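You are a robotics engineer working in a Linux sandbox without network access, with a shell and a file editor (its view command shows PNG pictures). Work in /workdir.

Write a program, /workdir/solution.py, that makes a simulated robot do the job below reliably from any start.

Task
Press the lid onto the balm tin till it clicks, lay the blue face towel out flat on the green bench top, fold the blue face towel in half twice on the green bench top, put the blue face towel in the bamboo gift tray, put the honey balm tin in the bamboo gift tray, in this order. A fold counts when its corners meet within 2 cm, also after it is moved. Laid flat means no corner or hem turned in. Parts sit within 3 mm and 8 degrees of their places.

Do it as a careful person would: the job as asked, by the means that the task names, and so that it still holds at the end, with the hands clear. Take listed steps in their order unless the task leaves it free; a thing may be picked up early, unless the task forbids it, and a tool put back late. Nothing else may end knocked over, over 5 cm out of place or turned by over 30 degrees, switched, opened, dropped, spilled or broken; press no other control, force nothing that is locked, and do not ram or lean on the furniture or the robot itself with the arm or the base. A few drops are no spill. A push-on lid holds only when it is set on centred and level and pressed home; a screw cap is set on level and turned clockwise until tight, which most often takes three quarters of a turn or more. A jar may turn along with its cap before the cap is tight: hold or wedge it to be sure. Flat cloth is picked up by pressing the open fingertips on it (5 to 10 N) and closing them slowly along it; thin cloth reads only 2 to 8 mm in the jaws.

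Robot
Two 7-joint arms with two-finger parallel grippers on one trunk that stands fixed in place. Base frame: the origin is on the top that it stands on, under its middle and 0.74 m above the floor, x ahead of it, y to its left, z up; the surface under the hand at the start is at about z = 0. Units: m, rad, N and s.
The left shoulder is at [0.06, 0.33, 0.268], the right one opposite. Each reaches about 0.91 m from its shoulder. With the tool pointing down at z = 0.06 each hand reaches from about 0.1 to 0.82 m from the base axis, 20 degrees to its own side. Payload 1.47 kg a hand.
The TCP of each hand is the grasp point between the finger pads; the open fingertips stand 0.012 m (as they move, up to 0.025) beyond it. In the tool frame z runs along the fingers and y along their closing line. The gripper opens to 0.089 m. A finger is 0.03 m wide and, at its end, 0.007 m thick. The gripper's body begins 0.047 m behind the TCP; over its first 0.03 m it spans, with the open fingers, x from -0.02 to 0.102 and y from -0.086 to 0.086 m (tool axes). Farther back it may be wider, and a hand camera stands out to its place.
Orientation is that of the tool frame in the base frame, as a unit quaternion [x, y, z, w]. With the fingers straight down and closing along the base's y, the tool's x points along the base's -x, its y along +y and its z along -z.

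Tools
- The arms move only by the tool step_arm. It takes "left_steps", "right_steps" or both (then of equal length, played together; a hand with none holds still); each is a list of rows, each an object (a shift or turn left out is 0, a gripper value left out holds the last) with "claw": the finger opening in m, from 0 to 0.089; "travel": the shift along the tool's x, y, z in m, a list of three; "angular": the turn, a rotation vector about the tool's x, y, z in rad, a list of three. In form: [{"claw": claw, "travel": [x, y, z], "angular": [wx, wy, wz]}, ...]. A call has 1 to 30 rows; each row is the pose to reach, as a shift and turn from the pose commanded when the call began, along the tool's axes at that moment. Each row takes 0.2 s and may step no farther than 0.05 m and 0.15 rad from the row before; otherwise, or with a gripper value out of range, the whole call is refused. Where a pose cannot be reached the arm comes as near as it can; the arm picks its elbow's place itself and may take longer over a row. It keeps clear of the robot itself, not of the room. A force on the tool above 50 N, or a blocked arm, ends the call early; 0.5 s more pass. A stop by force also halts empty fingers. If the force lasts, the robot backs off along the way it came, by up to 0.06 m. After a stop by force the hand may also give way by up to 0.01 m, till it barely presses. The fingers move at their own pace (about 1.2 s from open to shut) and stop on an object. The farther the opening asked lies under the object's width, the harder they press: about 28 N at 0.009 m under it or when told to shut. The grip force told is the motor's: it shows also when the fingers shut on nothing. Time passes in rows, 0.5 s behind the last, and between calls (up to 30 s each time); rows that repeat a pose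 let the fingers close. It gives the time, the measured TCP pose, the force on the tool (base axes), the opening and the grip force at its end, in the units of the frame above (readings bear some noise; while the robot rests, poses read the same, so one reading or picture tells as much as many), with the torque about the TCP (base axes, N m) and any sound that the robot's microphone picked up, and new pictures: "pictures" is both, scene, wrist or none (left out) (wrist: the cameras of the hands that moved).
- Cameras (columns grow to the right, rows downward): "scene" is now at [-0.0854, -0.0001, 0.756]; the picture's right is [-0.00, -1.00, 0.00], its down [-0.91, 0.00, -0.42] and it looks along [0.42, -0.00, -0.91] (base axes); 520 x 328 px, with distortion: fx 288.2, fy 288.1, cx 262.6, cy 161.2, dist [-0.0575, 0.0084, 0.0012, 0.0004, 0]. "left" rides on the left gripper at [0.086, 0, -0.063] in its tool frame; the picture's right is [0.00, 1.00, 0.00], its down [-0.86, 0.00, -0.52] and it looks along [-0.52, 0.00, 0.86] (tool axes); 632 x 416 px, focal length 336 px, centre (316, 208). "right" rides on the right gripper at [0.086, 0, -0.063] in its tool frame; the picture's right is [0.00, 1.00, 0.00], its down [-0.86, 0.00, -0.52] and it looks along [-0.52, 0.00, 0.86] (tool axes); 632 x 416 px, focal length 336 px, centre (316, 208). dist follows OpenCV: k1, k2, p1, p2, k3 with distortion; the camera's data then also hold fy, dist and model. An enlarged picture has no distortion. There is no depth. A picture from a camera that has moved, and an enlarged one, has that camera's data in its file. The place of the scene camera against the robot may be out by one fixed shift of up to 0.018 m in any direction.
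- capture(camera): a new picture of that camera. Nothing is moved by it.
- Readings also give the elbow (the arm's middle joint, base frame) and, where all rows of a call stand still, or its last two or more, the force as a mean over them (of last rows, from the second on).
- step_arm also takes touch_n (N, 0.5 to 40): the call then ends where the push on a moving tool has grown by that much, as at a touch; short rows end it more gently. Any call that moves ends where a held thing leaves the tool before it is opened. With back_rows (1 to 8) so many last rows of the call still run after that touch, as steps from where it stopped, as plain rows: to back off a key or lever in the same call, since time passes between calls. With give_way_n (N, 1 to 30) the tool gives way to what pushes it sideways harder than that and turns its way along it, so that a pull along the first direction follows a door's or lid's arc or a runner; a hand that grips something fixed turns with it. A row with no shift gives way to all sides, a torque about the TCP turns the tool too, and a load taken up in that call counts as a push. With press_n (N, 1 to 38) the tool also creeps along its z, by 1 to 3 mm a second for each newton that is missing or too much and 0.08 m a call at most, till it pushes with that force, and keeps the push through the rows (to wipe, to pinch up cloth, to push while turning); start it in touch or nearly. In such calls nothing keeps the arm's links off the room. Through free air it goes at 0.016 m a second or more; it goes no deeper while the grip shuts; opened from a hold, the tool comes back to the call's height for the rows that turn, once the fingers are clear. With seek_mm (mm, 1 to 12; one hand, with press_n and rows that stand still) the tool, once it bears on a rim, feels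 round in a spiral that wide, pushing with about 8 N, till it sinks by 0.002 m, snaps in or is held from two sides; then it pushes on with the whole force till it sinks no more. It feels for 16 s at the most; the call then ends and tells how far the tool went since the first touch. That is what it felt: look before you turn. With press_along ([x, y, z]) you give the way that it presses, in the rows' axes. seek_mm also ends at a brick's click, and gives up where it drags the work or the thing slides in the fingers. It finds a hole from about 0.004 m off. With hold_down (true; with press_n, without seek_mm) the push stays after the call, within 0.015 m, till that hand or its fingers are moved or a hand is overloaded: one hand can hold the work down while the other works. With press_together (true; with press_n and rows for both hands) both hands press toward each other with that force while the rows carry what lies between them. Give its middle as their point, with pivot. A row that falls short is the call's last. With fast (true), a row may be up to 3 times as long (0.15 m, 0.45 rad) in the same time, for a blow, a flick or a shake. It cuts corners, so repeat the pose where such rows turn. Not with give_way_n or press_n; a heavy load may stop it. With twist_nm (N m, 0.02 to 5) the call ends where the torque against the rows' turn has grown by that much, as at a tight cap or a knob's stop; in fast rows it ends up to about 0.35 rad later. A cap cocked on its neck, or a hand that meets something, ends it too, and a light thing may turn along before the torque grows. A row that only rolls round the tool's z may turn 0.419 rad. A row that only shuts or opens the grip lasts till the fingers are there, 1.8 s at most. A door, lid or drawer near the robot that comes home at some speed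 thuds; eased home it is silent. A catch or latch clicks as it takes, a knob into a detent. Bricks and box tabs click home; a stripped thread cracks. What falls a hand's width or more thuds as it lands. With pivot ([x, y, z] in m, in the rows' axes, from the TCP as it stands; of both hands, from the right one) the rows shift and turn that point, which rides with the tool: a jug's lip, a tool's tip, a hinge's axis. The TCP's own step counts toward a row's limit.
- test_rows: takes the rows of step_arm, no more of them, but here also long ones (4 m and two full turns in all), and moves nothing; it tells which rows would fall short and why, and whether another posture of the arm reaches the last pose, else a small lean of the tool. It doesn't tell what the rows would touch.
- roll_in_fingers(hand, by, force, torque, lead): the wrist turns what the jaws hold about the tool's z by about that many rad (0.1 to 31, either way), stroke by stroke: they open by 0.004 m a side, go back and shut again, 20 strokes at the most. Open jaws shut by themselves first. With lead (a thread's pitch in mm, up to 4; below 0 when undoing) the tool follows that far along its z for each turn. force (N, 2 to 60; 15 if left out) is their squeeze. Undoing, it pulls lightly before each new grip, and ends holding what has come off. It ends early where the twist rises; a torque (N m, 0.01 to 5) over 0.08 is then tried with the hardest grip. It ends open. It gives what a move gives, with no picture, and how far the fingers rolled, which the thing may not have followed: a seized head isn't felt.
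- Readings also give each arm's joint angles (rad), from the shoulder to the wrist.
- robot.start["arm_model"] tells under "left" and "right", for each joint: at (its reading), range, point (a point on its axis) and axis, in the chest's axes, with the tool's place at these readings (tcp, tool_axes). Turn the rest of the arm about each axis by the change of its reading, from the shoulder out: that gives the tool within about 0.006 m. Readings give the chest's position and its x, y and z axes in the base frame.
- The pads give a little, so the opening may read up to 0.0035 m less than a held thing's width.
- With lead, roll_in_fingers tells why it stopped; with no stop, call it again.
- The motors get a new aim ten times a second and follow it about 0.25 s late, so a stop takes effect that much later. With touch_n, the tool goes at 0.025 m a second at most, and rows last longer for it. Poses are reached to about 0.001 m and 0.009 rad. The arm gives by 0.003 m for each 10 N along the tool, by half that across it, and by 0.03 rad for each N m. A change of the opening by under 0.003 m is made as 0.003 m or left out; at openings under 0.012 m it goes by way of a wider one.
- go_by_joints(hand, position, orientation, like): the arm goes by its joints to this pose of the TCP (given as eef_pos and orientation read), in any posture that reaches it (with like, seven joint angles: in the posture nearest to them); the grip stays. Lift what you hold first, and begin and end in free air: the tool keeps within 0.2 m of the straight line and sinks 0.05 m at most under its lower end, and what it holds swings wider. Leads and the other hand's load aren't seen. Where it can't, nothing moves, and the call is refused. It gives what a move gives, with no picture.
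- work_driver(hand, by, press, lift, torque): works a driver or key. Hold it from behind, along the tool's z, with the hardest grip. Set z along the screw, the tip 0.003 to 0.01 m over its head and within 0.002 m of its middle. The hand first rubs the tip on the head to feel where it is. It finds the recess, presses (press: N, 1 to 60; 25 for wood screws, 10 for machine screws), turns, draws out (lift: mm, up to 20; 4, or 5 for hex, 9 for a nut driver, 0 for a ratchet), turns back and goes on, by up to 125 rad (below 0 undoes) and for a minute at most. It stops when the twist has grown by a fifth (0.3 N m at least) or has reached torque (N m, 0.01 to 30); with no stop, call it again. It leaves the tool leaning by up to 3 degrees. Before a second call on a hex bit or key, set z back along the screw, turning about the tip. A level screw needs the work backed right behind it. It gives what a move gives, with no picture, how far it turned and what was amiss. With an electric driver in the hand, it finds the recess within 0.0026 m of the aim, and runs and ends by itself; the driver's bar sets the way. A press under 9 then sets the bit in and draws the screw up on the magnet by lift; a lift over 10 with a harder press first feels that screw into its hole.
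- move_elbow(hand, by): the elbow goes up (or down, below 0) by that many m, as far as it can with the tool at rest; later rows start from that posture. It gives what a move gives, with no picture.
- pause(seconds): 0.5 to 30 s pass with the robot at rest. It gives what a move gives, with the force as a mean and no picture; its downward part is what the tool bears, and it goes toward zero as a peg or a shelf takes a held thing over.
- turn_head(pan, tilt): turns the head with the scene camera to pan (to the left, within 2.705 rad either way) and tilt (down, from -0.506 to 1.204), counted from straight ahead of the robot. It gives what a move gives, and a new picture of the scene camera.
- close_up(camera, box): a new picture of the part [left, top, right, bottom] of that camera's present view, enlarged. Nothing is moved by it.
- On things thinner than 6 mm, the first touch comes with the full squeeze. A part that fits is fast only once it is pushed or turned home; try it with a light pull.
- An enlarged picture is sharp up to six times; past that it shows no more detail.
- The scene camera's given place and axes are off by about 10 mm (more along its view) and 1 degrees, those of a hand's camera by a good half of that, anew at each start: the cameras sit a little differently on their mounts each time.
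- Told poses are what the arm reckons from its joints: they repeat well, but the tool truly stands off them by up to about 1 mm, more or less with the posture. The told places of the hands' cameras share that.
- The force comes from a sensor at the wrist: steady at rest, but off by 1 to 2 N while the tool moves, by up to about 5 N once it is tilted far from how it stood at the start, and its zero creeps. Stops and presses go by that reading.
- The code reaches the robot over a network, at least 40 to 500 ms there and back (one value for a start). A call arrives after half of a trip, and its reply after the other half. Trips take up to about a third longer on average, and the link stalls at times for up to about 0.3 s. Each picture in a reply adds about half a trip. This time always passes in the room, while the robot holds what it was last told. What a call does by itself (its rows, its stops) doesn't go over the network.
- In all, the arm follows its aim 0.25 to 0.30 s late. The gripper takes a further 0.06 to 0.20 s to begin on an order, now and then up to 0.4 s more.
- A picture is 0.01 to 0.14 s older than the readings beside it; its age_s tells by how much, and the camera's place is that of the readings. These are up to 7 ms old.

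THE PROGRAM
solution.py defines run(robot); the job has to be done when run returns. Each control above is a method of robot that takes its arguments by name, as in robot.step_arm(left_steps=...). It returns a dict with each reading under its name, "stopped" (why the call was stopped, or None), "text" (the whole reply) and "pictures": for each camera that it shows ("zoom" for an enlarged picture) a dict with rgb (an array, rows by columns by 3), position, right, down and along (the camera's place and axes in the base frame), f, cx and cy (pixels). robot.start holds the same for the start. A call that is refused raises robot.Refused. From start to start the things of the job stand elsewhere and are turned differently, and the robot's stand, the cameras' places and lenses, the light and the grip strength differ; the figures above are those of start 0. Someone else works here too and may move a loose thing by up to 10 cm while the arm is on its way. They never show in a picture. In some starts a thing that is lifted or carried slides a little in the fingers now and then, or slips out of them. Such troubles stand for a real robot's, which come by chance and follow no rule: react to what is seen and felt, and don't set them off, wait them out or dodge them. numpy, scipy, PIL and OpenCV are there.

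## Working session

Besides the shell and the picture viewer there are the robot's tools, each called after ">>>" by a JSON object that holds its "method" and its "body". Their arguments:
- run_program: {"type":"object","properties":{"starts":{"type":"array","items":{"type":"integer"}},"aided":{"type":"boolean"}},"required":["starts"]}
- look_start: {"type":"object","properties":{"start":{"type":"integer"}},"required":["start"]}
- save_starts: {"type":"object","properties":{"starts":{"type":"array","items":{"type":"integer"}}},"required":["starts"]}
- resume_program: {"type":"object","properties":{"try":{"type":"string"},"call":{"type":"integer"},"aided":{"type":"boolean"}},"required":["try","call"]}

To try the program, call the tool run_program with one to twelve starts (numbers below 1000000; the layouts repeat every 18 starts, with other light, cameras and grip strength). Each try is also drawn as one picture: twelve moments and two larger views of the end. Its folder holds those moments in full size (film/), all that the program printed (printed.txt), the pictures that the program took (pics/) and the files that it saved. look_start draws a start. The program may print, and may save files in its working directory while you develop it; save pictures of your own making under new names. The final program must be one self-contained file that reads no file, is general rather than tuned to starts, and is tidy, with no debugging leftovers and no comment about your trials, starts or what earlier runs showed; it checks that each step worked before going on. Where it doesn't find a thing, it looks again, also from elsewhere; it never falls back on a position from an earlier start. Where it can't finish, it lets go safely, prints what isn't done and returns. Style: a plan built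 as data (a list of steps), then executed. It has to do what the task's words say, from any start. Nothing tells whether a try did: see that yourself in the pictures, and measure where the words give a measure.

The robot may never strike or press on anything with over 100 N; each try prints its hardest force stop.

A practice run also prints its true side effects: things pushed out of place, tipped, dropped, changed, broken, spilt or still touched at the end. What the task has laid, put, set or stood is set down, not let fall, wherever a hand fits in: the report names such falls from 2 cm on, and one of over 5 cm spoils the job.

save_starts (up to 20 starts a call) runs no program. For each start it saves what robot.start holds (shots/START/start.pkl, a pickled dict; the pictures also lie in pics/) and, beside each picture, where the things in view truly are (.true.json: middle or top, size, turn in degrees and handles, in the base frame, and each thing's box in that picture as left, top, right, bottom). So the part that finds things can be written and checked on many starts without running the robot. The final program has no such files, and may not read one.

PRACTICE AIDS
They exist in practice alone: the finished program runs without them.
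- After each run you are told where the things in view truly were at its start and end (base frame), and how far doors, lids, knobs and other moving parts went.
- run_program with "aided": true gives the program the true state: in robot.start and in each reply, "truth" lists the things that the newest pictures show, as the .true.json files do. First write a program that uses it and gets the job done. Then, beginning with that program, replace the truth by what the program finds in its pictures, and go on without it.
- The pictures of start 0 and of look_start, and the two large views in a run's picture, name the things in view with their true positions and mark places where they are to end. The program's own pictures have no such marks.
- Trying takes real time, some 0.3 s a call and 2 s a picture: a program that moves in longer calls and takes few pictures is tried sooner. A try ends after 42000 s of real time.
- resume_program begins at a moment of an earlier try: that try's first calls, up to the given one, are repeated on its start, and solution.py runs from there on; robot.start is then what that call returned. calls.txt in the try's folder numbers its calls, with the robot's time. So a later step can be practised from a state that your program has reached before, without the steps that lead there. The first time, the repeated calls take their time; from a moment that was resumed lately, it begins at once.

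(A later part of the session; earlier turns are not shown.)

```bash
cd /workdir && cat src/c_cloth.py src/d_work.py
```

```text
# ---------------------------------------------------------------- the towel's shape

TOWEL_LENGTH, TOWEL_WIDTH = 0.41, 0.295


def blue_mask(view):
    return opened((view.blue - view.red > 0.24) & (view.red < -0.04) & view.known, 3)


def fit_line(points):
    """A point and the direction of the line that most of the points keep to."""
    line = cv2.fitLine(np.asarray(points, np.float32), cv2.DIST_HUBER, 0.001, 1e-5, 1e-3).ravel().astype(float)
    return line[2:], line[:2]


def crossing(first, second):
    (a, u), (b, v) = first, second
    return a + u * ((b - a) @ across(v)) / (u @ across(v))


def distances(points, a, b):
    """From each point to the stretch between a and b."""
    share = np.clip((points - a) @ (b - a) / gap(a, b) ** 2, 0, 1)
    return np.linalg.norm(points - a - share[:, None] * (b - a), axis=1)


class Corner:
    """A point of the towel's outline, with the directions of the two edges that leave it."""

    def __init__(self, place, edges):
        self.place, self.edges = place, edges
        self.inward = unit(edges[0] + edges[1])
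        self.opening = float(np.arccos(edges[0] @ edges[1]))


class Cloth:
    """The towel's outline on the bench as one view shows it, in points 2 mm apart."""

    def __init__(self, view, outline, z):
        self.view, self.z = view, z
        rough = gaussian_filter1d(view.ground(outline, z), 1.0, axis=0, mode="wrap")
        run = np.r_[0, np.cumsum(np.linalg.norm(np.diff(rough, axis=0), axis=1))]
        marks = np.arange(0, run[-1], 0.002)
        self.points = np.stack([np.interp(marks, run, column) for column in rough.T], 1)
        self.seen = np.interp(marks, run, view.cut_off(outline)) == 0
        self.whole = bool(self.seen.all())
        moments = cv2.moments(self.points.astype(np.float32) * 1000)
        self.middle = np.array([moments["m10"], moments["m01"]]) / moments["m00"] / 1000
        self.spread = moments["m00"] / 1e6 / (TOWEL_LENGTH * TOWEL_WIDTH)

    def depth(self, xy):
        """How far a point lies inside the outline."""
        return cv2.pointPolygonTest(self.points.astype(np.float32) * 1000, tuple(1000.0 * xy), True) / 1000

    def corners(self, span=15):
        ahead, behind = (np.roll(self.points, shift, 0) - self.points for shift in (-span, span))
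        openings = np.abs(wrap(np.arctan2(*ahead.T) - np.arctan2(*behind.T)))
        found = []
        for i in np.nonzero((openings == minimum_filter1d(openings, 2 * span + 1, mode="wrap")) & (openings < 2.3))[0]:
            sides = [(i + sign * np.arange(3, span + 8)) % len(self.points) for sign in (1, -1)]
            sides = [side[self.seen[side]] for side in sides]
            if not self.seen[i] or min(map(len, sides)) < 8 or self.depth(self.points[i] + (ahead[i] + behind[i]) / 3) < 0:
                continue
            lines = [fit_line(self.points[side]) for side in sides]
            edges = [u * np.sign(u @ (a - self.points[i])) for a, u in lines]
            sharp = crossing(*lines) if abs(edges[0] @ edges[1]) < 0.9 else self.points[i]
            found.append(Corner(sharp if gap(sharp, self.points[i]) < 0.008 else self.points[i], edges))
        return found

    def quad(self):
        """The corners of the four-sided figure that fits best (near left, far left, far right, near right),
        and how far figure and outline stray from each other."""
        box = cv2.boxPoints(cv2.minAreaRect(self.points.astype(np.float32) * 1000)).astype(float) / 1000
        box = np.array(sorted(box, key=lambda p: -angle(p - box.mean(0))))
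        owner = np.argmin([distances(self.points, a, b) for a, b in zip(box, np.roll(box, -1, 0))], axis=0)
        if np.bincount(owner, minlength=4).min() < 10:
            return box, np.inf
        lines = [fit_line(self.points[owner == side]) for side in range(4)]
        quad = np.array([crossing(lines[side - 1], lines[side]) for side in range(4)])
        stray = np.min([distances(self.points, a, b) for a, b in zip(quad, np.roll(quad, -1, 0))], axis=0).max()
        return quad, max(stray, *(-self.depth(corner) for corner in quad))

    def edge_along(self, a, b):
        """How plainly an edge shows along the middle of the stretch from a to b."""
        band = np.linspace(a, b, 41)[12:29, None] + np.linspace(-0.03, 0.03, 61)[:, None] * across(unit(b - a))
        return float(np.percentile(self.view.from_above(self.view.edges, 0.01, band).max(1), 25))


def find_cloth(view, z=0.005):
    for outline in outlines(blue_mask(view))[:1]:
        if cv2.contourArea(outline) > 1500:
            return Cloth(view, outline, z)
    return None


# ---------------------------------------------------------------- the work place

PARKED = {"left": pose((0.36, 0.46), 0.25, 0.4), "right": pose((0.36, -0.30), 0.30, 0.1)}


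def looking_down(hand, xy, height, heading=0.0):
    """The pose that holds a hand's camera plumb over a point, with the fingers out of its way."""
    p = pose(xy, height, heading, 0.35 * way(heading))
    p[:3] -= axes(p) @ [0.086, 0, -0.063 - TIP]
    return in_reach(hand, p)


def away(xy):
    return np.linalg.norm(GRID - np.asarray(xy)[:2], axis=-1)


class Bench:
    """What the hands' cameras have shown of the work place."""

    def __init__(self, rig):
        self.rig = rig
        self.fingertips = {hand: [] for hand in SIDE}
        self.tints = dict.fromkeys(SIDE)
        self.bare = np.zeros(GRID.shape[:2], bool)
        self.discs = {}
        self.tray = None
        for hand, picture in rig.state.get("pictures", {}).items():
            self.calibrate(hand, picture)

    def calibrate(self, hand, picture):
        seen = find_fingertips(picture) if hand in SIDE and self.rig.width(hand) > OPEN - 0.001 else None
        if seen is not None:
            self.fingertips[hand].append(seen)

    def look(self, hand):
        picture = self.rig.call("capture", camera=hand)["pictures"][hand]
        self.calibrate(hand, picture)
        if not self.fingertips[hand]:
            raise Trouble(f"the {hand} camera doesn't show its fingertips")
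        view = View(picture, mount_error(np.median(self.fingertips[hand], axis=0)), self.tints[hand])
        self.tints[hand] = view.tint
        known = view.from_above(view.known)
        self.bare[known] = view.bare()[known]
        return view

    def look_from(self, hand, p):
        self.rig.travel({hand: p}, claw=OPEN, rest=1)
        return self.look(hand)

    def park(self, *hands):
        goals = {hand: PARKED[hand] for hand in hands or SIDE if gap(self.rig.pose(hand), PARKED[hand]) > 0.02}
        if goals:
            self.rig.travel(goals, claw=OPEN)

    def clear(self):
        return all(self.rig.pose(hand)[2] > 0.15 for hand in SIDE)

    def find_walls(self):
        for xy, heading in (((0.33, -0.25), 2.4), ((0.36, -0.28), 2.1), ((0.38, -0.18), 2.6)):
            walls = find_walls(self.look_from("right", pose(xy, 0.31, heading)))
            if walls is not None:
                self.rig.walls, self.rig.walls_seen = walls, True
                return self.park("right")
        raise Trouble("the bench's edges are not in sight")

    def find_tray(self):
        """Looks down on the whole tray; gives that view."""
        x = self.rig.walls[0] - 0.24
        places = [(x, 0.3), (x, 0.1), (x, 0.5), (x - 0.1, 0.3)] if self.tray is None else [self.tray.middle, (x, 0.3)]
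        for _ in range(6):
            view = self.look_from("left", looking_down("left", places.pop(0), 0.46))
            tray = find_tray(view)
            if tray and tray.whole:
                self.tray = tray
                return view
            places = ([tray.middle] if tray else []) + places + [(x, 0.2), (x, 0.4)]
        raise Trouble("the tray is not in sight")

    def survey(self):
        self.find_walls()
        self.find_tray()

    def surveyed(self):
        return self.rig.walls_seen and self.tray is not None

    def zone(self):
        """The far left corner of where the towel is spread out: beside the tray, clear of the walls,
        and so that the near right corner is not too close to the right arm's base."""
        x = min(0.58, self.rig.walls[0] - 0.10)
        least = self.rig.walls[1] + TOWEL_LENGTH + 0.12
        options = np.linspace(max(least, self.tray.right_edge - 0.08), least, 30)
        near_right = np.c_[np.full(30, x - TOWEL_WIDTH), options - TOWEL_LENGTH + 0.02] - BASE["right"]
        return np.array([x, options[np.argmin(10 * beyond(0.2, np.linalg.norm(near_right, axis=1)) + np.abs(options - 0.1))]])

    def find_disc(self, kind):
        """Looks round the left arm's base till the lid or the tin shows; gives its rough place."""
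        sweep = [(-0.1, 0.33), (-1.1, 0.27), (0.9, 0.31), (-0.7, 0.48), (0.3, 0.45), (1.8, 0.28), (-0.55, 0.25), (0.4, 0.25)]
        while kind not in self.discs and sweep:
            outward, distance = sweep.pop(0)
            xy = np.minimum(BASE["left"] + distance * way(outward), [self.rig.walls[0] - 0.14, np.inf])
            view = self.look_from("left", pose(xy, 0.2, outward))
            self.discs.update({name: disc["place"] for name, disc in find_discs(view).items()})
        if kind not in self.discs:
            raise Trouble(f"the {kind} is not in sight")
        return self.discs[kind]

    def free_spot(self, clearance, nearest, cost):
        """The bare spot in the left hand's reach where a cost, given on the grid, is least."""
        bare = ~opened(~self.bare, 3)
        room = CELL * cv2.distanceTransform(bare.astype(np.uint8), cv2.DIST_L2, 5)
        fit = ((room > clearance) & (away(BASE["left"]) > nearest) & (away(BASE["left"]) < 0.6) & (away((0, 0)) > 0.2)
               & (GRID[..., 0] < self.rig.walls[0] - 0.17) & (GRID[..., 0] > 0.02) & (GRID[..., 1] > -0.16))
        if not fit.any():
            raise Trouble("no free spot is in sight")
        return GRID[fit][cost[fit].argmin()]
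```

```bash
cd /workdir && cat src/f_towel.py
```

```text
# ---------------------------------------------------------------- the towel

HOVER = 0.085
INWARD = {"left": -np.pi / 2, "right": np.pi / 2}      # from each hand to the other, while both hold the towel
LAYING = [(0.03, 1.02), (0.2, 0.9), (0.54, 0.66), (0.85, 0.36), (1.05, 0.12), (1.12, 0.06)]  # ahead and up, in towel widths
ARCHES = {1: [(0.03, 0.04), (0.2, 0.08), (0.45, 0.09), (0.7, 0.06), (0.86, 0.04), (1, 0.024)],     # of a fold, by its layers:
          2: [(0.03, 0.04), (0.2, 0.10), (0.45, 0.13), (0.7, 0.09), (0.88, 0.05), (1, 0.032)]}     # share of the way, height
ROLL = {1: 0.15, 2: 0.45}                               # how far the hands lean ahead as a fold ends
LANDING = {1: 0.028, 2: 0.036}                          # how far past the fingers a folded hem comes to lie
INSET = {1: 0.02, 2: 0.06, 4: 0.06}                     # of a grip from its corner
BITE = {1: (0.038, 0.087), 2: (0.043, 0.153), 4: (0.065, 0.27)}     # opening and lean of a pinch at a hem
CREEP = {"left": -0.006, "right": 0.005}                # the first fold's inner corners go so much inward: the second draws them out
SIDES = {1: (TOWEL_WIDTH, TOWEL_LENGTH), 2: (0.146, 0.413), 4: (0.15, 0.207)}

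Grip = namedtuple("Grip", "pose width push")


class Towel:
    """Both hands' work on the towel."""

    def __init__(self, rig, bench):
        self.rig, self.bench = rig, bench
        self.place, self.cloth, self.corners = None, None, None
        self.twist = {}             # of each holding hand's heading against the way to the other grip
        self.hung_by = None         # where the point lies that the towel last hung by: the tip farthest from it is a true corner
        self.missed = []            # where grips led to nothing

    def look(self, z):
        """Looks down on the whole towel."""
        self.bench.park("left")
        middle = self.bench.zone() - [TOWEL_WIDTH / 2, TOWEL_LENGTH / 2]
        places = [middle - [0.04, 0.08] if self.place is None else self.place, middle, middle + [0, 0.25], middle - [0.12, 0]]
        for height in (0.48, 0.5, 0.56, 0.6, 0.6, 0.6, 0.6):
            xy = np.clip((places.pop(0) if places else middle) + [0.02, 0], [0.3, self.rig.walls[1] + 0.22], [self.rig.walls[0] - 0.15, 0.2])
            cloth = find_cloth(self.bench.look_from("right", looking_down("right", xy, height)), z)
            if cloth and cloth.whole:
                self.cloth, self.place = cloth, cloth.middle
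                return cloth
            if cloth:
                places.insert(0, (cloth.points.min(0) + cloth.points.max(0)) / 2)
        raise Trouble("the towel is not in sight as a whole")

    def lies_in(self, layers, stray=0.012, margins=(0.016, 0.016)):
        """Looks whether the towel lies in its zone as a rectangle of so many layers, with its length across the bench."""
        self.cloth = None
        quad, misfit = self.look(0.002 + 0.003 * layers).quad()
        self.corners = [Corner(quad[i], [unit(quad[j % 4] - quad[i]) for j in (i - 1, i + 1)]) for i in range(4)]
        sides, zone = np.linalg.norm(np.roll(quad, -1, 0) - quad, axis=1).reshape(2, 2), self.bench.zone()
        return (misfit < stray and (np.abs(sides - SIDES[layers]) < margins).all() and gap(quad[1], zone) < 0.07
                and quad[:, 0].max() < zone[0] + 0.03 and abs(self.leftward()[0]) < 0.17)

    def leftward(self):
        near_left, far_left, far_right, near_right = self.corners
        return unit(near_left.place + far_left.place - near_right.place - far_right.place)

    def hindrance(self, hand, grip):
        """How far a grip is out of the arm's reach or too near to a wall."""
        return overreach(hand, grip.pose) + 2 * max(self.rig.crowding(p, grip.width) for p in (grip.pose, backed(grip.pose, HOVER)))

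    def grip(self, hand, xy, along, later, width, push, lean=(0.0, 0.0)):
        """A pinch that closes across `along`, such that the wrist can turn that to a later pose's heading."""
        options = []
        for twist in np.pi * np.arange(-2, 3):
            heading = later[3] + wrap(angle(along) - later[3]) + twist
            winding = max(abs(heading - azimuth(hand, xy)), abs(later[3] + twist - azimuth(hand, later)))
            for tilt in np.arange(-0.6, 0.61, 0.025) if winding < 3 else []:
                grip = Grip(pose(xy, 0, heading, lean + tilt * way(heading)), width, push)
                options.append((5 * beyond(winding, 2.3) + 0.5 * (twist != 0) + 50 * self.hindrance(hand, grip) + abs(tilt), twist, grip))
        _, self.twist[hand], grip = min(options, key=lambda option: option[0])
        return grip

    def tip_grip(self, hand, corner, along, later):
        """The pinch that scoops up a whole tip, with both fingers on the bench."""
        return self.grip(hand, corner.place + 0.035 * corner.inward, along, later, 0.08 if corner.opening > 1.15 else 0.065, 7)

    def top_grip(self, hand, corner, along, later):
        """The pinch for a pleat of the top layer alone, with both fingers on the cloth."""
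        return self.grip(hand, corner.place + 0.06 * corner.inward, along, later, 0.03, 5)

    def hem_grip(self, hand, corner, along, later, layers=1):
        """The pinch for a hem, with one finger beside it on the bench and one on the cloth."""
        hem = max(corner.edges, key=lambda edge: edge @ along)
        onto = across(hem) * np.sign(across(hem) @ corner.inward)
        width, lean = BITE[layers]
        return self.grip(hand, corner.place + INSET[layers] * hem + (width / 2 - 0.007) * onto, along, later, width, 7, lean * onto)

    def sight(self, hand, corner, layers=1):
        """The corner as the hand over it sees it."""
        cloth = find_cloth(self.bench.look(hand), 0.002 + 0.003 * layers)
        near = [c for c in (cloth.corners(15 if layers == 1 else 24) if cloth else [])
                if gap(c.place, corner.place) < 0.03 and c.inward @ corner.inward > 0.7]
        if not near:
            raise Trouble("the towel's corner is not where it showed")
        return min(near, key=lambda c: gap(c.place, corner.place))

    def take(self, corners, plan, later, layers=1):
        """Looks at the corners from close by and pinches them; `plan` gives the hands' grips for them."""
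        grips = plan(corners)
        self.rig.travel({hand: backed(grip.pose, HOVER) for hand, grip in grips.items()}, rest=1,
                        claw={hand: grip.width for hand, grip in grips.items()}, ahead=self.outlook(grips, later))
        self.pinch(plan({hand: self.sight(hand, corner, layers) for hand, corner in corners.items()}), later)

    def outlook(self, grips, later):
        return {hand: [backed(p, -0.015), in_reach(hand, raised(p, 0.1)), later[hand] + [0, 0, 0, self.twist[hand], 0, 0]]
                for hand, (p, _, _) in grips.items()}

    def pinch(self, grips, later):
        """Sets the open fingertips down and closes them slowly while they press."""
        widths = {hand: grip.width for hand, grip in grips.items()}

        def down_to(*heights):
            return {hand: [backed(p, z - shortening(width)) for z in heights] for hand, (p, width, _) in grips.items()}

        self.rig.move(down_to(0.06, 0.03), step=0.02, claw=widths, rest=1, ahead=self.outlook(grips, later))
        self.rig.move(down_to(-0.006), step=0.005, touch_n=2.5)
        for shares in ((1, 1, 1, 0.5), (0,)):
            self.rig.call("step_arm", press_n=max(grip.push for grip in grips.values()),
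                          **{hand + "_steps": [{"claw": width * share} for share in shares] for hand, width in widths.items()})
        self.check_hold(*grips)

    def check_hold(self, *hands):
        for hand in hands:
            if not 0.0015 < self.rig.width(hand) < 0.03:
                raise Trouble(f"the {hand} hand doesn't hold the towel")

    def release(self, *hands, width=0.02):
        self.rig.set_claw(hands, width)
        self.rig.move({hand: in_reach(hand, backed(self.rig.pose(hand), 0.07)) for hand in hands}, step=0.025)

    def let_go(self):
        """Lays the towel down on the bench, drawn out away from the robot, if it is in the air."""
        held = {hand: self.rig.pose(hand) for hand in SIDE if 0.0015 < self.rig.width(hand) < 0.03 and self.rig.pose(hand)[2] > 0.06}
        if not held:
            return
        if len(held) == 1:
            self.bench.park(*SIDE.keys() - held)
        (x, y), middle = self.bench.zone(), np.mean(list(held.values()), axis=0)
        y, z = (min(y - 0.1, -0.12), 0.4) if len(held) == 1 else (y - TOWEL_LENGTH / 2, max(middle[2], 0.1))
        self.rig.move({hand: [in_reach(hand, raised(p, max(p[2], 0.75 * z)))]
                       + [in_reach(hand, pose((ahead, y + p[1] - middle[1]), up, p[3])) for ahead, up in ((max(0.2, x - 0.36), z), (x - 0.06, 0.05))]
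                       for hand, p in held.items()}, step=0.03)
        self.release(*held, width=0.05)
        self.place, self.hung_by, self.missed = np.array([x - 0.2, y]), np.array([x - 0.06, y]), []

    def take_tip(self, hand, corner, later, grip):
        self.take({hand: corner}, lambda seen: {hand: grip(hand, seen[hand], seen[hand].inward, later[hand])}, later)

    def hem_grips(self, corners, later):
        along = unit(corners["left"].place - corners["right"].place)
        return {hand: (self.tip_grip if corner.opening < 1.15 else self.hem_grip)(hand, corner, -SIDE[hand] * along, later[hand])
                for hand, corner in corners.items()}

    def take_hem(self, corners, later):
        """Pinches a hem near both its ends."""
        self.take(corners, lambda seen: self.hem_grips(seen, later), later)

    def held_at(self, x, z, span, twist):
        """The poses of both hands that hold a stretch of the towel across the middle of its zone."""
        middle = self.bench.zone()[1] - TOWEL_LENGTH / 2
        return {hand: in_reach(hand, pose((x, middle + SIDE[hand] * span / 2), z, INWARD[hand] + twist.get(hand, 0)), way(0))
                for hand in SIDE}

    def lay(self, longest, depth, last):
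        """Hangs the towel up between the hands, draws it taut and lays it down away from the robot."""
        first = max(0.19, last - 1.12 * depth)
        here = {hand: self.rig.pose(hand) for hand in SIDE}
        hung = self.held_at(first, 1.1 * depth, min(gap(*here.values()), longest - 0.01) - 0.01, self.twist)
        self.rig.move({hand: [in_reach(hand, raised(here[hand], max(0.1, here[hand][2]))),
                              in_reach(hand, raised((here[hand] + hung[hand]) / 2, hung[hand][2])), hung[hand]]
                       for hand in SIDE}, step=0.035, rest=2)
        self.rig.move(self.held_at(first, 1.1 * depth, longest, self.twist), step=0.004, touch_n=2)
        self.check_hold(*SIDE)
        span = gap(self.rig.pose("left"), self.rig.pose("right")) - 0.004
        path = [self.held_at(first + (last - first) * ahead / 1.12, up * depth, span, self.twist) for ahead, up in LAYING]
        self.rig.move({hand: [poses[hand] for poses in path] for hand in SIDE}, step=0.03)
        self.release(*SIDE)
        self.place, self.missed = self.bench.zone() - [depth / 2, TOWEL_LENGTH / 2], []
        return path[-1]["right"][:2]

    def misses(self, corner):
        return sum(gap(corner.place, place) < 0.03 for place in self.missed)

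    def lay_by_tips(self, cloth, layered):
        """Lifts the towel by a tip and trails it over the bench. If that draws it out to its full length,
        lays it out by that tip and the trailing one."""
        later, origin = self.held_at(0.2, 0.3, 0.45, {}), cloth.middle if self.hung_by is None else self.hung_by

        def merit(tip):
            return ((tip.place[0] if layered else gap(tip.place, origin)) - 0.02 * tip.opening - 0.15 * self.misses(tip)
                    - 10 * self.hindrance("right", self.tip_grip("right", tip, tip.inward, later["right"])))

        tip = max(cloth.corners(), key=merit, default=None)
        if tip is None:
            raise Trouble("the towel shows no corner")
        grip = self.top_grip if layered or self.misses(tip) % 2 else self.tip_grip
        self.missed.append(tip.place)
        start = self.bench.zone() - [0.2, 0.02]
        self.take_tip("right", tip, {"right": pose(start, 0.49, INWARD["right"])}, grip)
        here, heading = self.rig.pose("right"), INWARD["right"] + self.twist["right"]
        trail = [in_reach("right", pose(start - [0, by], z, heading)) for by, z in ((0, 0.49), (0.08, 0.435), (0.25, 0.355), (0.37, 0.245))]
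        self.rig.move({"right": [in_reach("right", raised(here, 0.12)), in_reach("right", raised((here + trail[0]) / 2, 0.4)), trail[0]]},
                      rest=3, ahead={"right": trail})
        self.rig.move({"right": trail}, step=0.035)
        self.check_hold("right")
        cloth = find_cloth(self.bench.look_from("left", looking_down("left", start - [0, 0.02], 0.33)))
        tip = max(cloth.corners() if cloth else [], key=lambda c: c.place[1], default=None)
        if tip is None or tip.place[1] - trail[-1][1] < 0.25:
            return self.let_go()
        self.take_tip("left", tip, later, self.tip_grip)
        self.hung_by = self.lay(0.47, 0.24, self.bench.zone()[0] - 0.045)

    def long_hem(self, cloth):
        """The corners at the ends of a long hem that lies open on top and within reach, if there is one."""
        later, options = self.held_at(0.2, 0.3, 0.37, {}), []
        for pair in combinations(cloth.corners(), 2):
            left, right = sorted(pair, key=lambda c: -c.place[1])
            misfit = abs(gap(left.place, right.place) - TOWEL_LENGTH)
            if misfit > 0.06 or max(left.opening, right.opening) > 2.0 or left.place[1] - right.place[1] < 0.2:
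                continue
            corners, edge = {"left": left, "right": right}, cloth.edge_along(left.place, right.place)
            grips = self.hem_grips(corners, later)
            hindrance = max(self.hindrance(hand, grip) for hand, grip in grips.items())
            if edge > 0.015 and hindrance < 0.012 and self.misses(left) + self.misses(right) < 4:
                lean = max(np.linalg.norm(grip.pose[4:]) for grip in grips.values())
                options.append((misfit + hindrance + 0.02 * lean - min(edge, 0.04), corners))
        return min(options, key=lambda option: option[0])[1] if options else None

    def fetch(self, cloth):
        """Lifts the towel off the tray by a pleat and lays it on the bench."""
        tray = self.bench.tray
        inside = [tray.at(ahead, left) for ahead in (-0.04, 0, 0.04) for left in np.arange(-0.24, 0.12, 0.02) if abs(left + 0.165) > 0.04]
        xy = max(inside, key=lambda p: cloth.depth(p) - 0.03 * sum(gap(p, place) < 0.02 for place in self.missed))
        self.missed.append(xy)
        later = {"left": pose(xy, 0.3, -0.6)}
        grips = {"left": self.grip("left", xy, tray.axes[0], later["left"], 0.04, 6)}
        self.bench.park("right")
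        self.rig.travel({"left": backed(grips["left"].pose, HOVER)}, claw=0.04)
        self.pinch(grips, later)
        self.rig.move({"left": raised(self.rig.pose("left"), 0.1)})
        self.let_go()

    def spread(self):
        """One round towards a flat towel: by a long hem if one shows, else by two tips."""
        cloth = self.cloth or self.look(0.005)
        if sum(self.bench.tray.holds(point, 0) for point in cloth.points) > 60:
            return self.fetch(cloth)
        quad, stray = cloth.quad()
        layered = stray < 0.025 and cloth.spread < 0.75 and all(abs(unit(quad[i] - quad[i - 1]) @ unit(quad[i - 1] - quad[i - 2])) < 0.3 for i in range(4))
        corners = None if layered else self.long_hem(cloth)
        if corners is None:
            return self.lay_by_tips(cloth, layered)
        self.missed += [corner.place for corner in corners.values()]
        self.take_hem(corners, self.held_at(0.2, 0.3, 0.37, {}))
        self.lay(TOWEL_LENGTH - 0.02, TOWEL_WIDTH, self.bench.zone()[0] - 0.02)
        self.hung_by = None

    def flat(self):
        return self.lies_in(1)

    def fold(self, goals, ahead, insets, layers):
        """Carries the held corners over to the goal corners, lets them down there and lets go."""
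        starts = {hand: self.rig.pose(hand) for hand in goals}

        def course(corners):
            ways = {}
            for hand, corner in corners.items():
                start, hem = starts[hand], min(corner.edges, key=lambda edge: abs(edge @ ahead))
                end = corner.place + insets[hand] * hem - LANDING[layers] * ahead
                roll = -(ROLL[layers] + start[4:] @ ahead) * ahead
                ways[hand] = [in_reach(hand, pose(start[:2] + share * (end - start[:2]), z, start[3], start[4:] + min(1, share / 0.7) * roll),
                                       across(ahead) if layers == 1 else ahead) for share, z in ARCHES[layers]]
            return ways

        dragged = {hand: Corner(corner.place - 0.015 * ahead, corner.edges) for hand, corner in goals.items()}
        self.rig.move({hand: poses[:-1] for hand, poses in course(dragged).items()}, step=0.025, rest=2)
        seen = {hand: self.sight(hand, corner, layers) for hand, corner in dragged.items()}
        self.rig.move({hand: poses[-1] for hand, poses in course(seen).items()}, step=0.01)
        self.check_hold(*goals)
        self.release(*goals, width=0.015 + 0.005 * layers)
        self.place = np.mean([corner.place for corner in goals.values()], axis=0) - 0.08 * ahead

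    def fold_once(self):
        """Folds the near hem onto the far one."""
        near_left, far_left, far_right, near_right = self.corners
        goals = {"left": far_left, "right": far_right}
        self.take_hem({"left": near_left, "right": near_right}, {hand: pose(goal.place, 0, INWARD[hand]) for hand, goal in goals.items()})
        self.fold(goals, unit(far_left.place + far_right.place - near_left.place - near_right.place),
                  {hand: INSET[1] + CREEP[hand] for hand in SIDE}, 1)

    def folded_once(self):
        return self.lies_in(2, 0.012, (0.009, 0.016))

    def take_end(self, hand, corner, towards, layers, later):
        """Pinches all layers of a short side."""
        along = unit(towards.place - corner.place)
        self.take({hand: corner}, lambda seen: {hand: self.hem_grip(hand, seen[hand], along, pose(later, 0, angle(along)), layers)},
                  {hand: in_reach(hand, pose(later, 0.06, angle(along)))}, layers)

    def fold_twice(self):
        """Folds the right end onto the left one."""
        _, far_left, far_right, near_right = self.corners
        self.take_end("right", far_right, near_right, 2, far_left.place)
        self.fold({"right": far_left}, self.leftward(), {"right": INSET[2]}, 2)

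    def folded_twice(self):
        return self.lies_in(4, 0.014, (0.014, 0.016))

    def pack(self):
        """Draws the folded towel by its open end over the tray's rim and lets it down inside.
        The hand stays low and keeps its lean, so that the layers don't slide on each other."""
        near_left, far_left, far_right, near_right = self.corners
        self.bench.park("right")
        self.bench.find_tray()
        tray, ahead = self.bench.tray, self.leftward()
        self.take_end("left", far_left, near_left, 4, tray.middle)
        held = self.rig.pose("left")
        turn = wrap(angle(tray.length) - angle(ahead))
        aside = gap(near_left.place, far_left.place) / 2 - INSET[4]
        end = gap(far_left.place, far_right.place) - TRAY_INSIDE[1] / 2
        lean = Rotation.from_rotvec([0, 0, turn]).apply(np.r_[held[4:], 0])[:2]
        path = [pose(tray.at(aside, left), z, held[3] + turn, lean)
                for left, z in ((-0.19, 0.058), (end - 0.09, 0.058), (end - 0.04, 0.04), (end, 0.025))
                if left > tray.local(held)[1] + 0.02 or left == end]
        self.rig.move({"left": [raised(held, 0.04) + np.r_[0.015 * ahead, 0, 0, 0, 0]] + path}, step=0.022)
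        self.check_hold("left")
        self.release("left", width=0.035)
        self.place = tray.middle

    def packed(self):
        """Looks whether the towel lies inside the tray, still folded."""
        cloth = find_cloth(self.bench.find_tray(), 0.018)
        if cloth is None or not cloth.whole:
            return False
        quad, misfit = cloth.quad()
        sides = np.linalg.norm(np.roll(quad, -1, 0) - quad, axis=1).reshape(2, 2)
        return self.bench.tray.holds(cloth.points, -0.006) and misfit < 0.016 and (np.abs(sides - SIDES[4]) < 0.02).all()
```

```bash
cd /workdir && cat src/e_tin.py src/z_plan.py
```

```text
# ---------------------------------------------------------------- the tin and its lid

DISC_WIDTH = 0.054
GRIP_DEPTH = {"lid": 0.0105, "tin": 0.019}      # of the fingertips under the top
HEIGHT = {"lid": 0.012, "tin": 0.026, "shut": 0.028}
CARRY = 0.035                                   # how far a carried thing is lifted


def disc_grip(place, z, heading, lean):
    """The pose for a round thing, leaning back about the closing line, with the fingers' lowest edge at z."""
    xy = np.asarray(place)[:2] - 0.025 * lean * way(heading)
    return pose(xy, z + 0.015 * np.sin(lean) - shortening(DISC_WIDTH), heading, -lean * way(heading))


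def least_lean(place, heading):
    return next((a for a in np.arange(0, 0.46, 0.025) if overreach("left", disc_grip(place, 0, heading, a)) == 0), None)


class Tin:
    """The left hand's work on the tin. Once it is shut, it is known by its lid."""

    def __init__(self, rig, bench):
        self.rig, self.bench = rig, bench
        self.spot, self.fast = None, False

    def choose_grip(self, kind, place, slope, lean):
        """The heading and lean that keep the fingers clear of other things and across the thing's slope."""
        options = []
        for turn in np.arange(-1.5, 1.51, 0.15):
            heading = azimuth("left", place) + turn
            needed = least_lean(place, heading)
            line = across(way(heading))
            if needed is None or gap(place, BASE["left"]) - 0.086 * abs(np.sin(turn)) < 0.1:
                continue
            fingers = np.array([[place[:2] + side * out * line + along * way(heading)
                                 for out in (0.036, 0.041, 0.046) for along in (-0.015, 0, 0.015)] for side in (-1, 1)])
            cost = ((~self.bench.bare[cell(fingers)]).mean(1) ** 2).sum() + 6 * abs(slope @ line) + needed + 0.1 * abs(turn)
            for name, other in self.bench.discs.items():
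                cost += 200 * (name != kind) * beyond(0.036, np.linalg.norm(fingers - other[:2], axis=-1).min())
            options.append((cost, heading, max(needed, lean)))
        if not options:
            raise Trouble(f"the {kind} is out of reach")
        return min(options)[1:]

    def sight(self, kind, lean=0.0):
        """Hovers over the lid or tin, which may have been moved, till it lies right under the fingers."""
        for _ in range(5):
            place = self.bench.find_disc(kind)
            heading, slant = self.choose_grip(kind, place, np.zeros(2), lean)
            seen = find_discs(self.bench.look_from("left", backed(disc_grip(place, place[2], heading, slant), 0.09)))
            del self.bench.discs[kind]
            self.bench.discs.update({name: disc["place"] for name, disc in seen.items()})
            if kind in seen and gap(seen[kind]["place"], place) < 0.025:
                return seen[kind]
        raise Trouble(f"the {kind} is not where it showed")

    def squeeze(self):
        self.rig.set_claw(["left"], 0.03)
        self.check_hold()

    def check_hold(self):
        if not 0.046 < self.rig.width("left") < 0.06:
            raise Trouble("the left hand holds neither tin nor lid")

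    def pick(self, kind, depth, lean=0.0):
        """Takes the lid or tin; gives the lean of the grip."""
        disc = self.sight(kind, lean)
        place = disc["place"]
        heading, lean = self.choose_grip(kind, place, disc["slope"], lean)
        grip = disc_grip(place, max(0.0015, place[2] - depth), heading, lean)
        self.rig.move({"left": [backed(grip, 0.07), backed(grip, depth + 0.008)]}, claw=0.074)
        if self.rig.move({"left": grip}, step=0.004, touch_n=3):
            short = self.rig.pose("left")[2] - grip[2]
            if short > depth - 0.006:
                raise Trouble(f"a finger came down on the {kind}")
            self.rig.move({"left": raised(grip, grip[2] + short + 0.0045)})
        self.squeeze()
        return lean

    def set_down(self, drop, press=None):
        """Lowers the held thing till it bears, and lets go."""
        self.check_hold()
        here = self.rig.pose("left")
        if not self.rig.move({"left": raised(here, here[2] - drop)}, step=0.0025, touch_n=2):
            raise Trouble("nothing bore the thing that was set down")
        self.check_hold()
        if press:
            self.rig.call("step_arm", left_steps=[{}] * 4, press_n=press)
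        self.rig.set_claw(["left"], self.rig.width("left") + 0.022)

    def move_to(self, kind, depth, spot, heading):
        """Stands the lid or tin on a spot of the bench."""
        lean = self.pick(kind, depth, least_lean(spot, heading))
        z, top = self.rig.pose("left")[2], self.bench.discs.pop(kind)[2]
        self.rig.travel({"left": raised(disc_grip(spot, 0, heading, lean), z + 0.012)}, height=z + CARRY)
        self.set_down(top + 0.01)
        self.bench.discs[kind] = np.r_[spot, HEIGHT[kind]]

    def centre(self, spot, z, heading):
        """Squeezes a thing from two sides, which centres it under the hand; ends holding it."""
        for turn in (np.pi / 4, -np.pi / 4):
            self.rig.set_claw(["left"], 0.08)
            self.rig.move({"left": disc_grip(spot, z, heading + turn, 0)})
            self.squeeze()

    def work_spot(self, kind, other):
        """A free spot near the lid or tin and apart from the other one; for the tin, out of the towel's way if there is one."""
        cost = (away(self.bench.find_disc(kind)) + 20 * beyond(0.28, away(BASE["left"])) + 20 * beyond(0.115, away(other))
                + 0.5 * (kind == "tin") * (GRID[..., 1] < self.bench.zone()[1] + 0.16))
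        return self.bench.free_spot(0.06, 0.24, cost)

    def lay_lid_aside(self):
        spot = self.work_spot("lid", self.spot)
        self.move_to("lid", GRIP_DEPTH["lid"], spot, azimuth("left", self.spot))
        return spot

    def lid_lies_on(self):
        return self.spot is not None and gap(self.bench.find_disc("lid"), self.spot) < 0.045

    def stand(self):
        """Stands the open tin level on a known spot of the bench."""
        if self.lid_lies_on():
            self.lay_lid_aside()
        self.spot = None
        spot = self.work_spot("tin", self.bench.find_disc("lid"))
        heading = azimuth("left", spot)
        self.move_to("tin", GRIP_DEPTH["tin"], spot, heading)
        self.centre(spot, 0.008, heading)
        self.rig.set_claw(["left"], 0.08)
        self.spot = spot

    def stands(self):
        if self.spot is None or self.lid_lies_on():
            return False
        tin = self.sight("tin")
        return gap(tin["place"], self.spot) < 0.006 and tin["place"][2] < HEIGHT["tin"] + 0.008

    def cover(self):
        """Sets the lid on the tin, centred and level."""
        heading = azimuth("left", self.spot)
        self.centre(self.lay_lid_aside(), 0.002, heading)
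        del self.bench.discs["lid"]
        self.rig.travel({"left": disc_grip(self.spot, HEIGHT["tin"] + 0.008, heading - np.pi / 4, 0)}, height=CARRY)
        self.rig.clicked = False
        self.set_down(0.022, press=5)
        self.bench.discs["lid"] = np.r_[self.spot, HEIGHT["shut"]]

    def covered(self):
        lid = self.sight("lid")
        return (gap(lid["place"], self.spot) < 0.007 and abs(lid["place"][2] - HEIGHT["shut"] - 0.001) < 0.006
                and np.linalg.norm(lid["slope"]) < 0.1)

    def press(self):
        """Pushes on the lid's middle with the shut fingertips, harder and harder, till it clicks.
        Without a click the lid is lifted aside: the tin comes along only if it is fast."""
        over = pose(self.sight("lid")["place"], HEIGHT["shut"] + 0.012, self.rig.pose("left")[3])
        self.rig.move({"left": raised(over, 0.07)}, claw=0.0, rest=5)
        self.rig.move({"left": over})
        self.rig.move({"left": raised(over, HEIGHT["shut"] - 0.004)}, step=0.0025, touch_n=3)
        for force in (12, 22, 31, 38):
            self.rig.call("step_arm", left_steps=[{}] * 7, press_n=force)
            if self.rig.clicked:
                break
        self.rig.move({"left": raised(over, 0.07)})
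        if not self.rig.clicked:
            self.lay_lid_aside()
        lid = self.sight("lid")
        self.fast = lid["place"][2] > 0.02 and np.linalg.norm(lid["slope"]) < 0.1

    def shut(self):
        return self.fast

    def set_aside(self):
        if not self.aside():
            cost = 10 * beyond(0.22, away(BASE["left"])) + 50 * beyond(self.bench.zone()[1] + 0.17, GRID[..., 1]) + away(self.spot)
            spot = self.bench.free_spot(0.045, 0.14, cost)
            self.move_to("lid", GRIP_DEPTH["tin"], spot, azimuth("left", spot))
            self.sight("lid")

    def aside(self):
        return self.bench.find_disc("lid")[1] > self.bench.zone()[1] + 0.13

    def place_in_tray(self):
        """The middle of the widest stretch of the tray's floor that the towel leaves free."""
        cloth = find_cloth(self.bench.find_tray(), 0.02)
        if cloth is None:
            raise Trouble("the towel is not in sight in the tray")
        tray, half = self.bench.tray, TRAY_INSIDE[1] / 2
        covered = tray.local(cloth.points)[:, 1]
        free, end = max((half - covered.max(), 1), (half + covered.min(), -1))
        return end * (half - np.clip(free / 2, DISC_WIDTH / 2 + 0.005, 0.05))

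    def pack(self):
        """Carries the shut tin low along the tray's near side, lifts it over the rim and stands it beside the towel."""
        left = self.place_in_tray()
        tray = self.bench.tray
        spot, front = tray.at(0, left), tray.at(-TRAY_INSIDE[0] / 2 - 0.055, left)
        heading = nearest_heading("left", spot, angle(tray.length))
        lean = self.pick("lid", GRIP_DEPTH["tin"], least_lean(spot, heading))
        z, top = self.rig.pose("left")[2], self.bench.discs.pop("lid")[2]
        bottom = z - top + HEIGHT["shut"]
        over = raised(disc_grip(spot, 0, heading, lean), bottom + TRAY_RIM + 0.012)
        self.rig.travel({"left": in_reach("left", pose(front, over[2], heading))}, height=over[2])
        self.rig.move({"left": [over, raised(over, bottom + TRAY_FLOOR + 0.014)]}, step=0.025)
        self.set_down(0.03)
        self.bench.discs["lid"] = np.r_[spot, HEIGHT["shut"] + TRAY_FLOOR]

    def packed(self):
        lid = self.sight("lid")
        return (self.bench.tray.holds(lid["place"], DISC_WIDTH / 2 - 0.005) and np.linalg.norm(lid["slope"]) < 0.14
                and abs(lid["place"][2] - HEIGHT["shut"] - TRAY_FLOOR) < 0.009)


# ---------------------------------------------------------------- the plan

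Step = namedtuple("Step", "name do check tries rescue", defaults=[None])


def make_plan(rig):
    bench = Bench(rig)
    tin, towel = Tin(rig, bench), Towel(rig, bench)
    return [
        Step("find the bench's edges and the tray", bench.survey, bench.surveyed, 2),
        Step("stand the tin on the bench", tin.stand, tin.stands, 6),
        Step("set the lid on the tin", tin.cover, tin.covered, 6),
        Step("press the lid till it clicks", tin.press, tin.shut, 4),
        Step("set the tin out of the towel's way", tin.set_aside, tin.aside, 4),
        Step("lay the towel out flat", towel.spread, towel.flat, 24, towel.let_go),
        Step("fold the towel in half", towel.fold_once, towel.folded_once, 7, towel.let_go),
        Step("fold the towel in half again", towel.fold_twice, towel.folded_twice, 6, towel.let_go),
        Step("put the towel in the tray", towel.pack, towel.packed, 4, towel.let_go),
        Step("put the tin in the tray", tin.pack, tin.packed, 4),
        Step("take the hands clear", bench.park, bench.clear, 2),
    ]


def attempt(action):
    """Carries an action out; gives its result, or the trouble that ended it."""
    try:
        return action()
    except Trouble as trouble:
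        print(f"  trouble: {trouble}")
        return trouble


def holds(step):
    result = attempt(step.check)
    return not isinstance(result, Trouble) and bool(result)


def execute(plan, rig):
    """Does the steps in order. After each, it falls back to the last step whose result still holds.
    Gives the steps that are not done."""
    done, tries = 0, Counter()
    while done < len(plan) and tries[done] < plan[done].tries:
        step = plan[done]
        tries[done] += 1
        print(step.name)
        if isinstance(attempt(step.do), Trouble):
            for action in filter(None, (step.rescue, rig.set_free)):
                attempt(action)
        done += 1
        while done and not holds(plan[done - 1]):
            done -= 1
    return plan[done:]


def run(robot):
    rig = Rig(robot)
    plan = make_plan(rig)
    undone = execute(plan, rig)
    if undone:
        attempt(rig.set_free)
        attempt(plan[-1].do)
        print("Not done: " + "; ".join(step.name for step in undone))
    else:
        print("The job is done.")
```

```bash
cd /workdir && ls dev runs | head -250 | tr '\n' ' ' && echo && for f in dev/build.sh dev/towel_run.py dev/ed.py dev/steps.sh dev/folds.py dev/brief.sh dev/at.py dev/t_post.py; do echo "#### $f"; cat $f; done; nproc
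```

```text
dev: at.py brief.sh build.sh corners.py data.py ed.py exp_head.py folds.py hooks.py kin.py lib0.py lib1.py log.py queue.txt steps.sh t1.py t_arm.py t_colour.py t_fing.py t_mask.py t_post.py t_sight.py t_tips.py tile.py towel_run.py  runs: 002_start0 003_start0 004_start1 005_start1 006_start6 007_start1 007_start7 008_start1 009_start7 010_start7 011_start7 012_start7 013_start7 014_start7 015_start7 016_start7 017_start7 018_start7 019_start11 020_start11 021_start22 021_start24 021_start26 022_start22 022_start23 022_start24 022_start28 023_start19 024_start19 025_start19 026_start19 027_start19 028_start19 029_start19 030_start19 031_start19 032_start19 033_start19 034_start19 035_start19 036_start19 037_start19 038_start19 039_start36 039_start38 039_start39 039_start40 039_start41 039_start42 039_start44 039_start45 039_start46 039_start48 039_start49 039_start50 040_start38 041_start54 041_start55 041_start56 041_start57 041_start58 041_start60 041_start61 041_start62 041_start63 041_start66 041_start68 041_start70 
#### dev/build.sh
#!/bin/bash
# usage: dev/build.sh <<EOF def run... ; builds an experiment
cat /workdir/src/[a-z]_*.py /workdir/dev/log.py /workdir/dev/hooks.py - > /workdir/solution.py
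python3 -m py_compile /workdir/solution.py
#### dev/towel_run.py
def run(robot):
    r, plan, b, t, w = wire(robot)
    for k, v in next_job().items():
        globals()[k].update(v)
    plan = [s._replace(tries=min(s.tries, 6 if "flat" in s.name else 1)) for s in plan if "towel" in s.name and "tin" not in s.name or "edges" in s.name]
    finish(execute(plan, r))
#### dev/ed.py
def sub(f,a,b):
    s=open(f).read(); assert s.count(a)==1,(f,a,s.count(a)); open(f,'w').write(s.replace(a,b))
def between(f,a,b,new):
    s=open(f).read(); i=s.index(a); j=s.index(b,i) if b else len(s); open(f,'w').write(s[:i]+new+s[j:])
A,B,C,D,T,F,Z=['/workdir/src/'+n+'.py' for n in 'a_core b_sight c_cloth d_work e_tin f_towel z_plan'.split()]
#### dev/steps.sh
#!/bin/bash
# steps.sh runs... : one line of steps and troubles per run
for r in "$@"; do echo "== $r $(grep -h ^JOB $r/log.txt)"; grep -h "^[a-z]\|trouble\|lies_in\|\] step_arm\|go_by\|move_elbow" $r/log.txt | sed -E 's/.*lies_in ([0-9]) (True|False).*spread (.*)/[\1\2 \3]/; s/lay the towel out flat/L/; s/fold the towel in half again/F2/; s/fold the towel in half/F1/; s/put the towel in the tray/P/; s/find the bench.*//; s/.*go_by_joints.*/gbj/; s/  trouble: /!/; s/stand the tin on the bench/stand/; s/set the lid on the tin/cover/; s/press the lid till it clicks/press/; s/set the tin out.*/aside/; s/put the tin in the tray/PT/; s/take the hands clear/clear/' | cut -c1-150 | tr '\n' ' '; echo; done
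#### dev/folds.py
import sys,re,os,numpy as np
np.set_printoptions(precision=0,suppress=True,linewidth=220)
# A = near left, B = far left, C = far right, D = near right, as the towel last lay flat
for run in sys.argv[1:]:
    f=run+'/log.txt' if os.path.exists(run+'/log.txt') else run+'/printed.txt'
    order=None; stage=''; print('==',run)
    fmt=lambda v:'(%3.0f %3.0f z%2.0f)'%tuple(v)
    for l in open(f):
        if not l.startswith((' ','[')): stage=l.strip()
        m=re.match(r'\s+OWN (\w+) (\[\[.*\]\])',l)
        if 'pinched' in l and '|' in l: ws=re.findall(r'w=([\d.]+) g=([\d.]+)',l)
        if 'lies_in' in l or 'packed' in l and l.startswith('['): verdict='True' in l; sides=re.findall(r'sides \[(.*?)\] stray ([\d.]+)',l)
        if not m: continue
        tag,o=m[1],np.array(eval(m[2]))*1000
        if tag=='lies1' and verdict:
            c=o.mean(0); order=np.argsort([-(np.arctan2(p[1]-c[1],p[0]-c[0])) for p in o])
        if order is None: continue
        A,B,C,D=o[order]; rel=lambda p,q:np.r_[(p-q)[:2],p[2]]
        if tag=='lies2' and stage=='fold the towel in half': print('  fold1',verdict,ws,'A-B',fmt(rel(A,B)),'D-C',fmt(rel(D,C)),'B',B[:2],'C',C[:2],sides)
        if tag=='lies4' and stage.endswith('again') or tag in('packed','end') and stage.startswith(('put','take')):
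            d=o[:,None,:2]-o[None,:,:2]
            print('  %-6s'%tag,verdict,ws,'A',fmt(rel(A,B)),'D',fmt(rel(D,B)),'C',fmt(rel(C,B)),'Bz %.0f'%B[2],'max %.0f'%np.linalg.norm(d,axis=-1).max(),sides if tag=='lies4' else '')
#### dev/brief.sh
#!/bin/bash
# brief.sh run [from-pattern] : the log without the routine lines
f=$1/log.txt; [ -f $f ] || f=$1/printed.txt
awk -v p="${2:-lay the towel out flat}" '$0~p{f=1} f' $f | sed "s/'hardest press of base, trunk or arm so far: [0-9]* N'//; s/the commanded pose.*\[/[/; s/out of reach, approached as far as the arm can: row [0-9]*//" | grep -v "step_arm  \[\]\|^   OWN sight\|^   grips\|as much as was asked; \[\]\|real=[0-9]*  |" | cut -c1-${W:-210}
#### dev/at.py
#!/usr/bin/env python3
"""at.py run n... : picture files of the calls numbered n in log.txt"""
import sys,json,glob,os,numpy as np
def files(run):
    T=[json.loads(l) for l in open(run+'/truth.jsonl')]
    P=[f for f in sorted(glob.glob(run+'/pics/*.png'),key=lambda f:int(os.path.basename(f).split('_')[0])) if not os.path.basename(f).startswith('000') and os.path.exists(f[:-4]+'.json')]
    out={};i=0
    for t in T:
        for cam,pos in t['cams'].items():
            for j in range(i,len(P)):
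                if P[j].endswith(cam+'.png') and np.abs(np.array(json.load(open(P[j][:-4]+'.json'))['position'])-pos).max()<1e-6:
                    out[t['n']]=(P[j],t); i=j+1; break
    return out
if __name__=='__main__':
    F=files(sys.argv[1])
    for n in sys.argv[2:]:
        print(F[max(k for k in F if k<=int(n))][0],end=' ')
#### dev/t_post.py
exec(open('/workdir/dev/t_arm.py').read())
import re
run=sys.argv[1]; lo,hi=int(sys.argv[2]),int(sys.argv[3]); hand=sys.argv[4] if len(sys.argv)>4 else 'right'
walls=np.array([float(x) for x in re.search(r'walls \[(.*?)\]',open(run+'/log.txt').read())[1].split()])
class R(Rig):
    def __init__(s): pass
r=R(); last=None
for l in open(run+'/state.jsonl'):
    d=json.loads(l); r.state=d['state']; q=r.joints(hand); p=r.pose(hand)
    if lo<=d['n']<=hi and (last is None or np.abs(q-last).max()>0.004):
        print(d['n'],d['name'][:5],d['rows'],p,'q',np.round(q,2),'elbow',np.round(d['state'][hand+'_elbow'],2),'room %.3f'%arms[hand].room(q,walls),'w',r.width(hand))
    last=q
2
```

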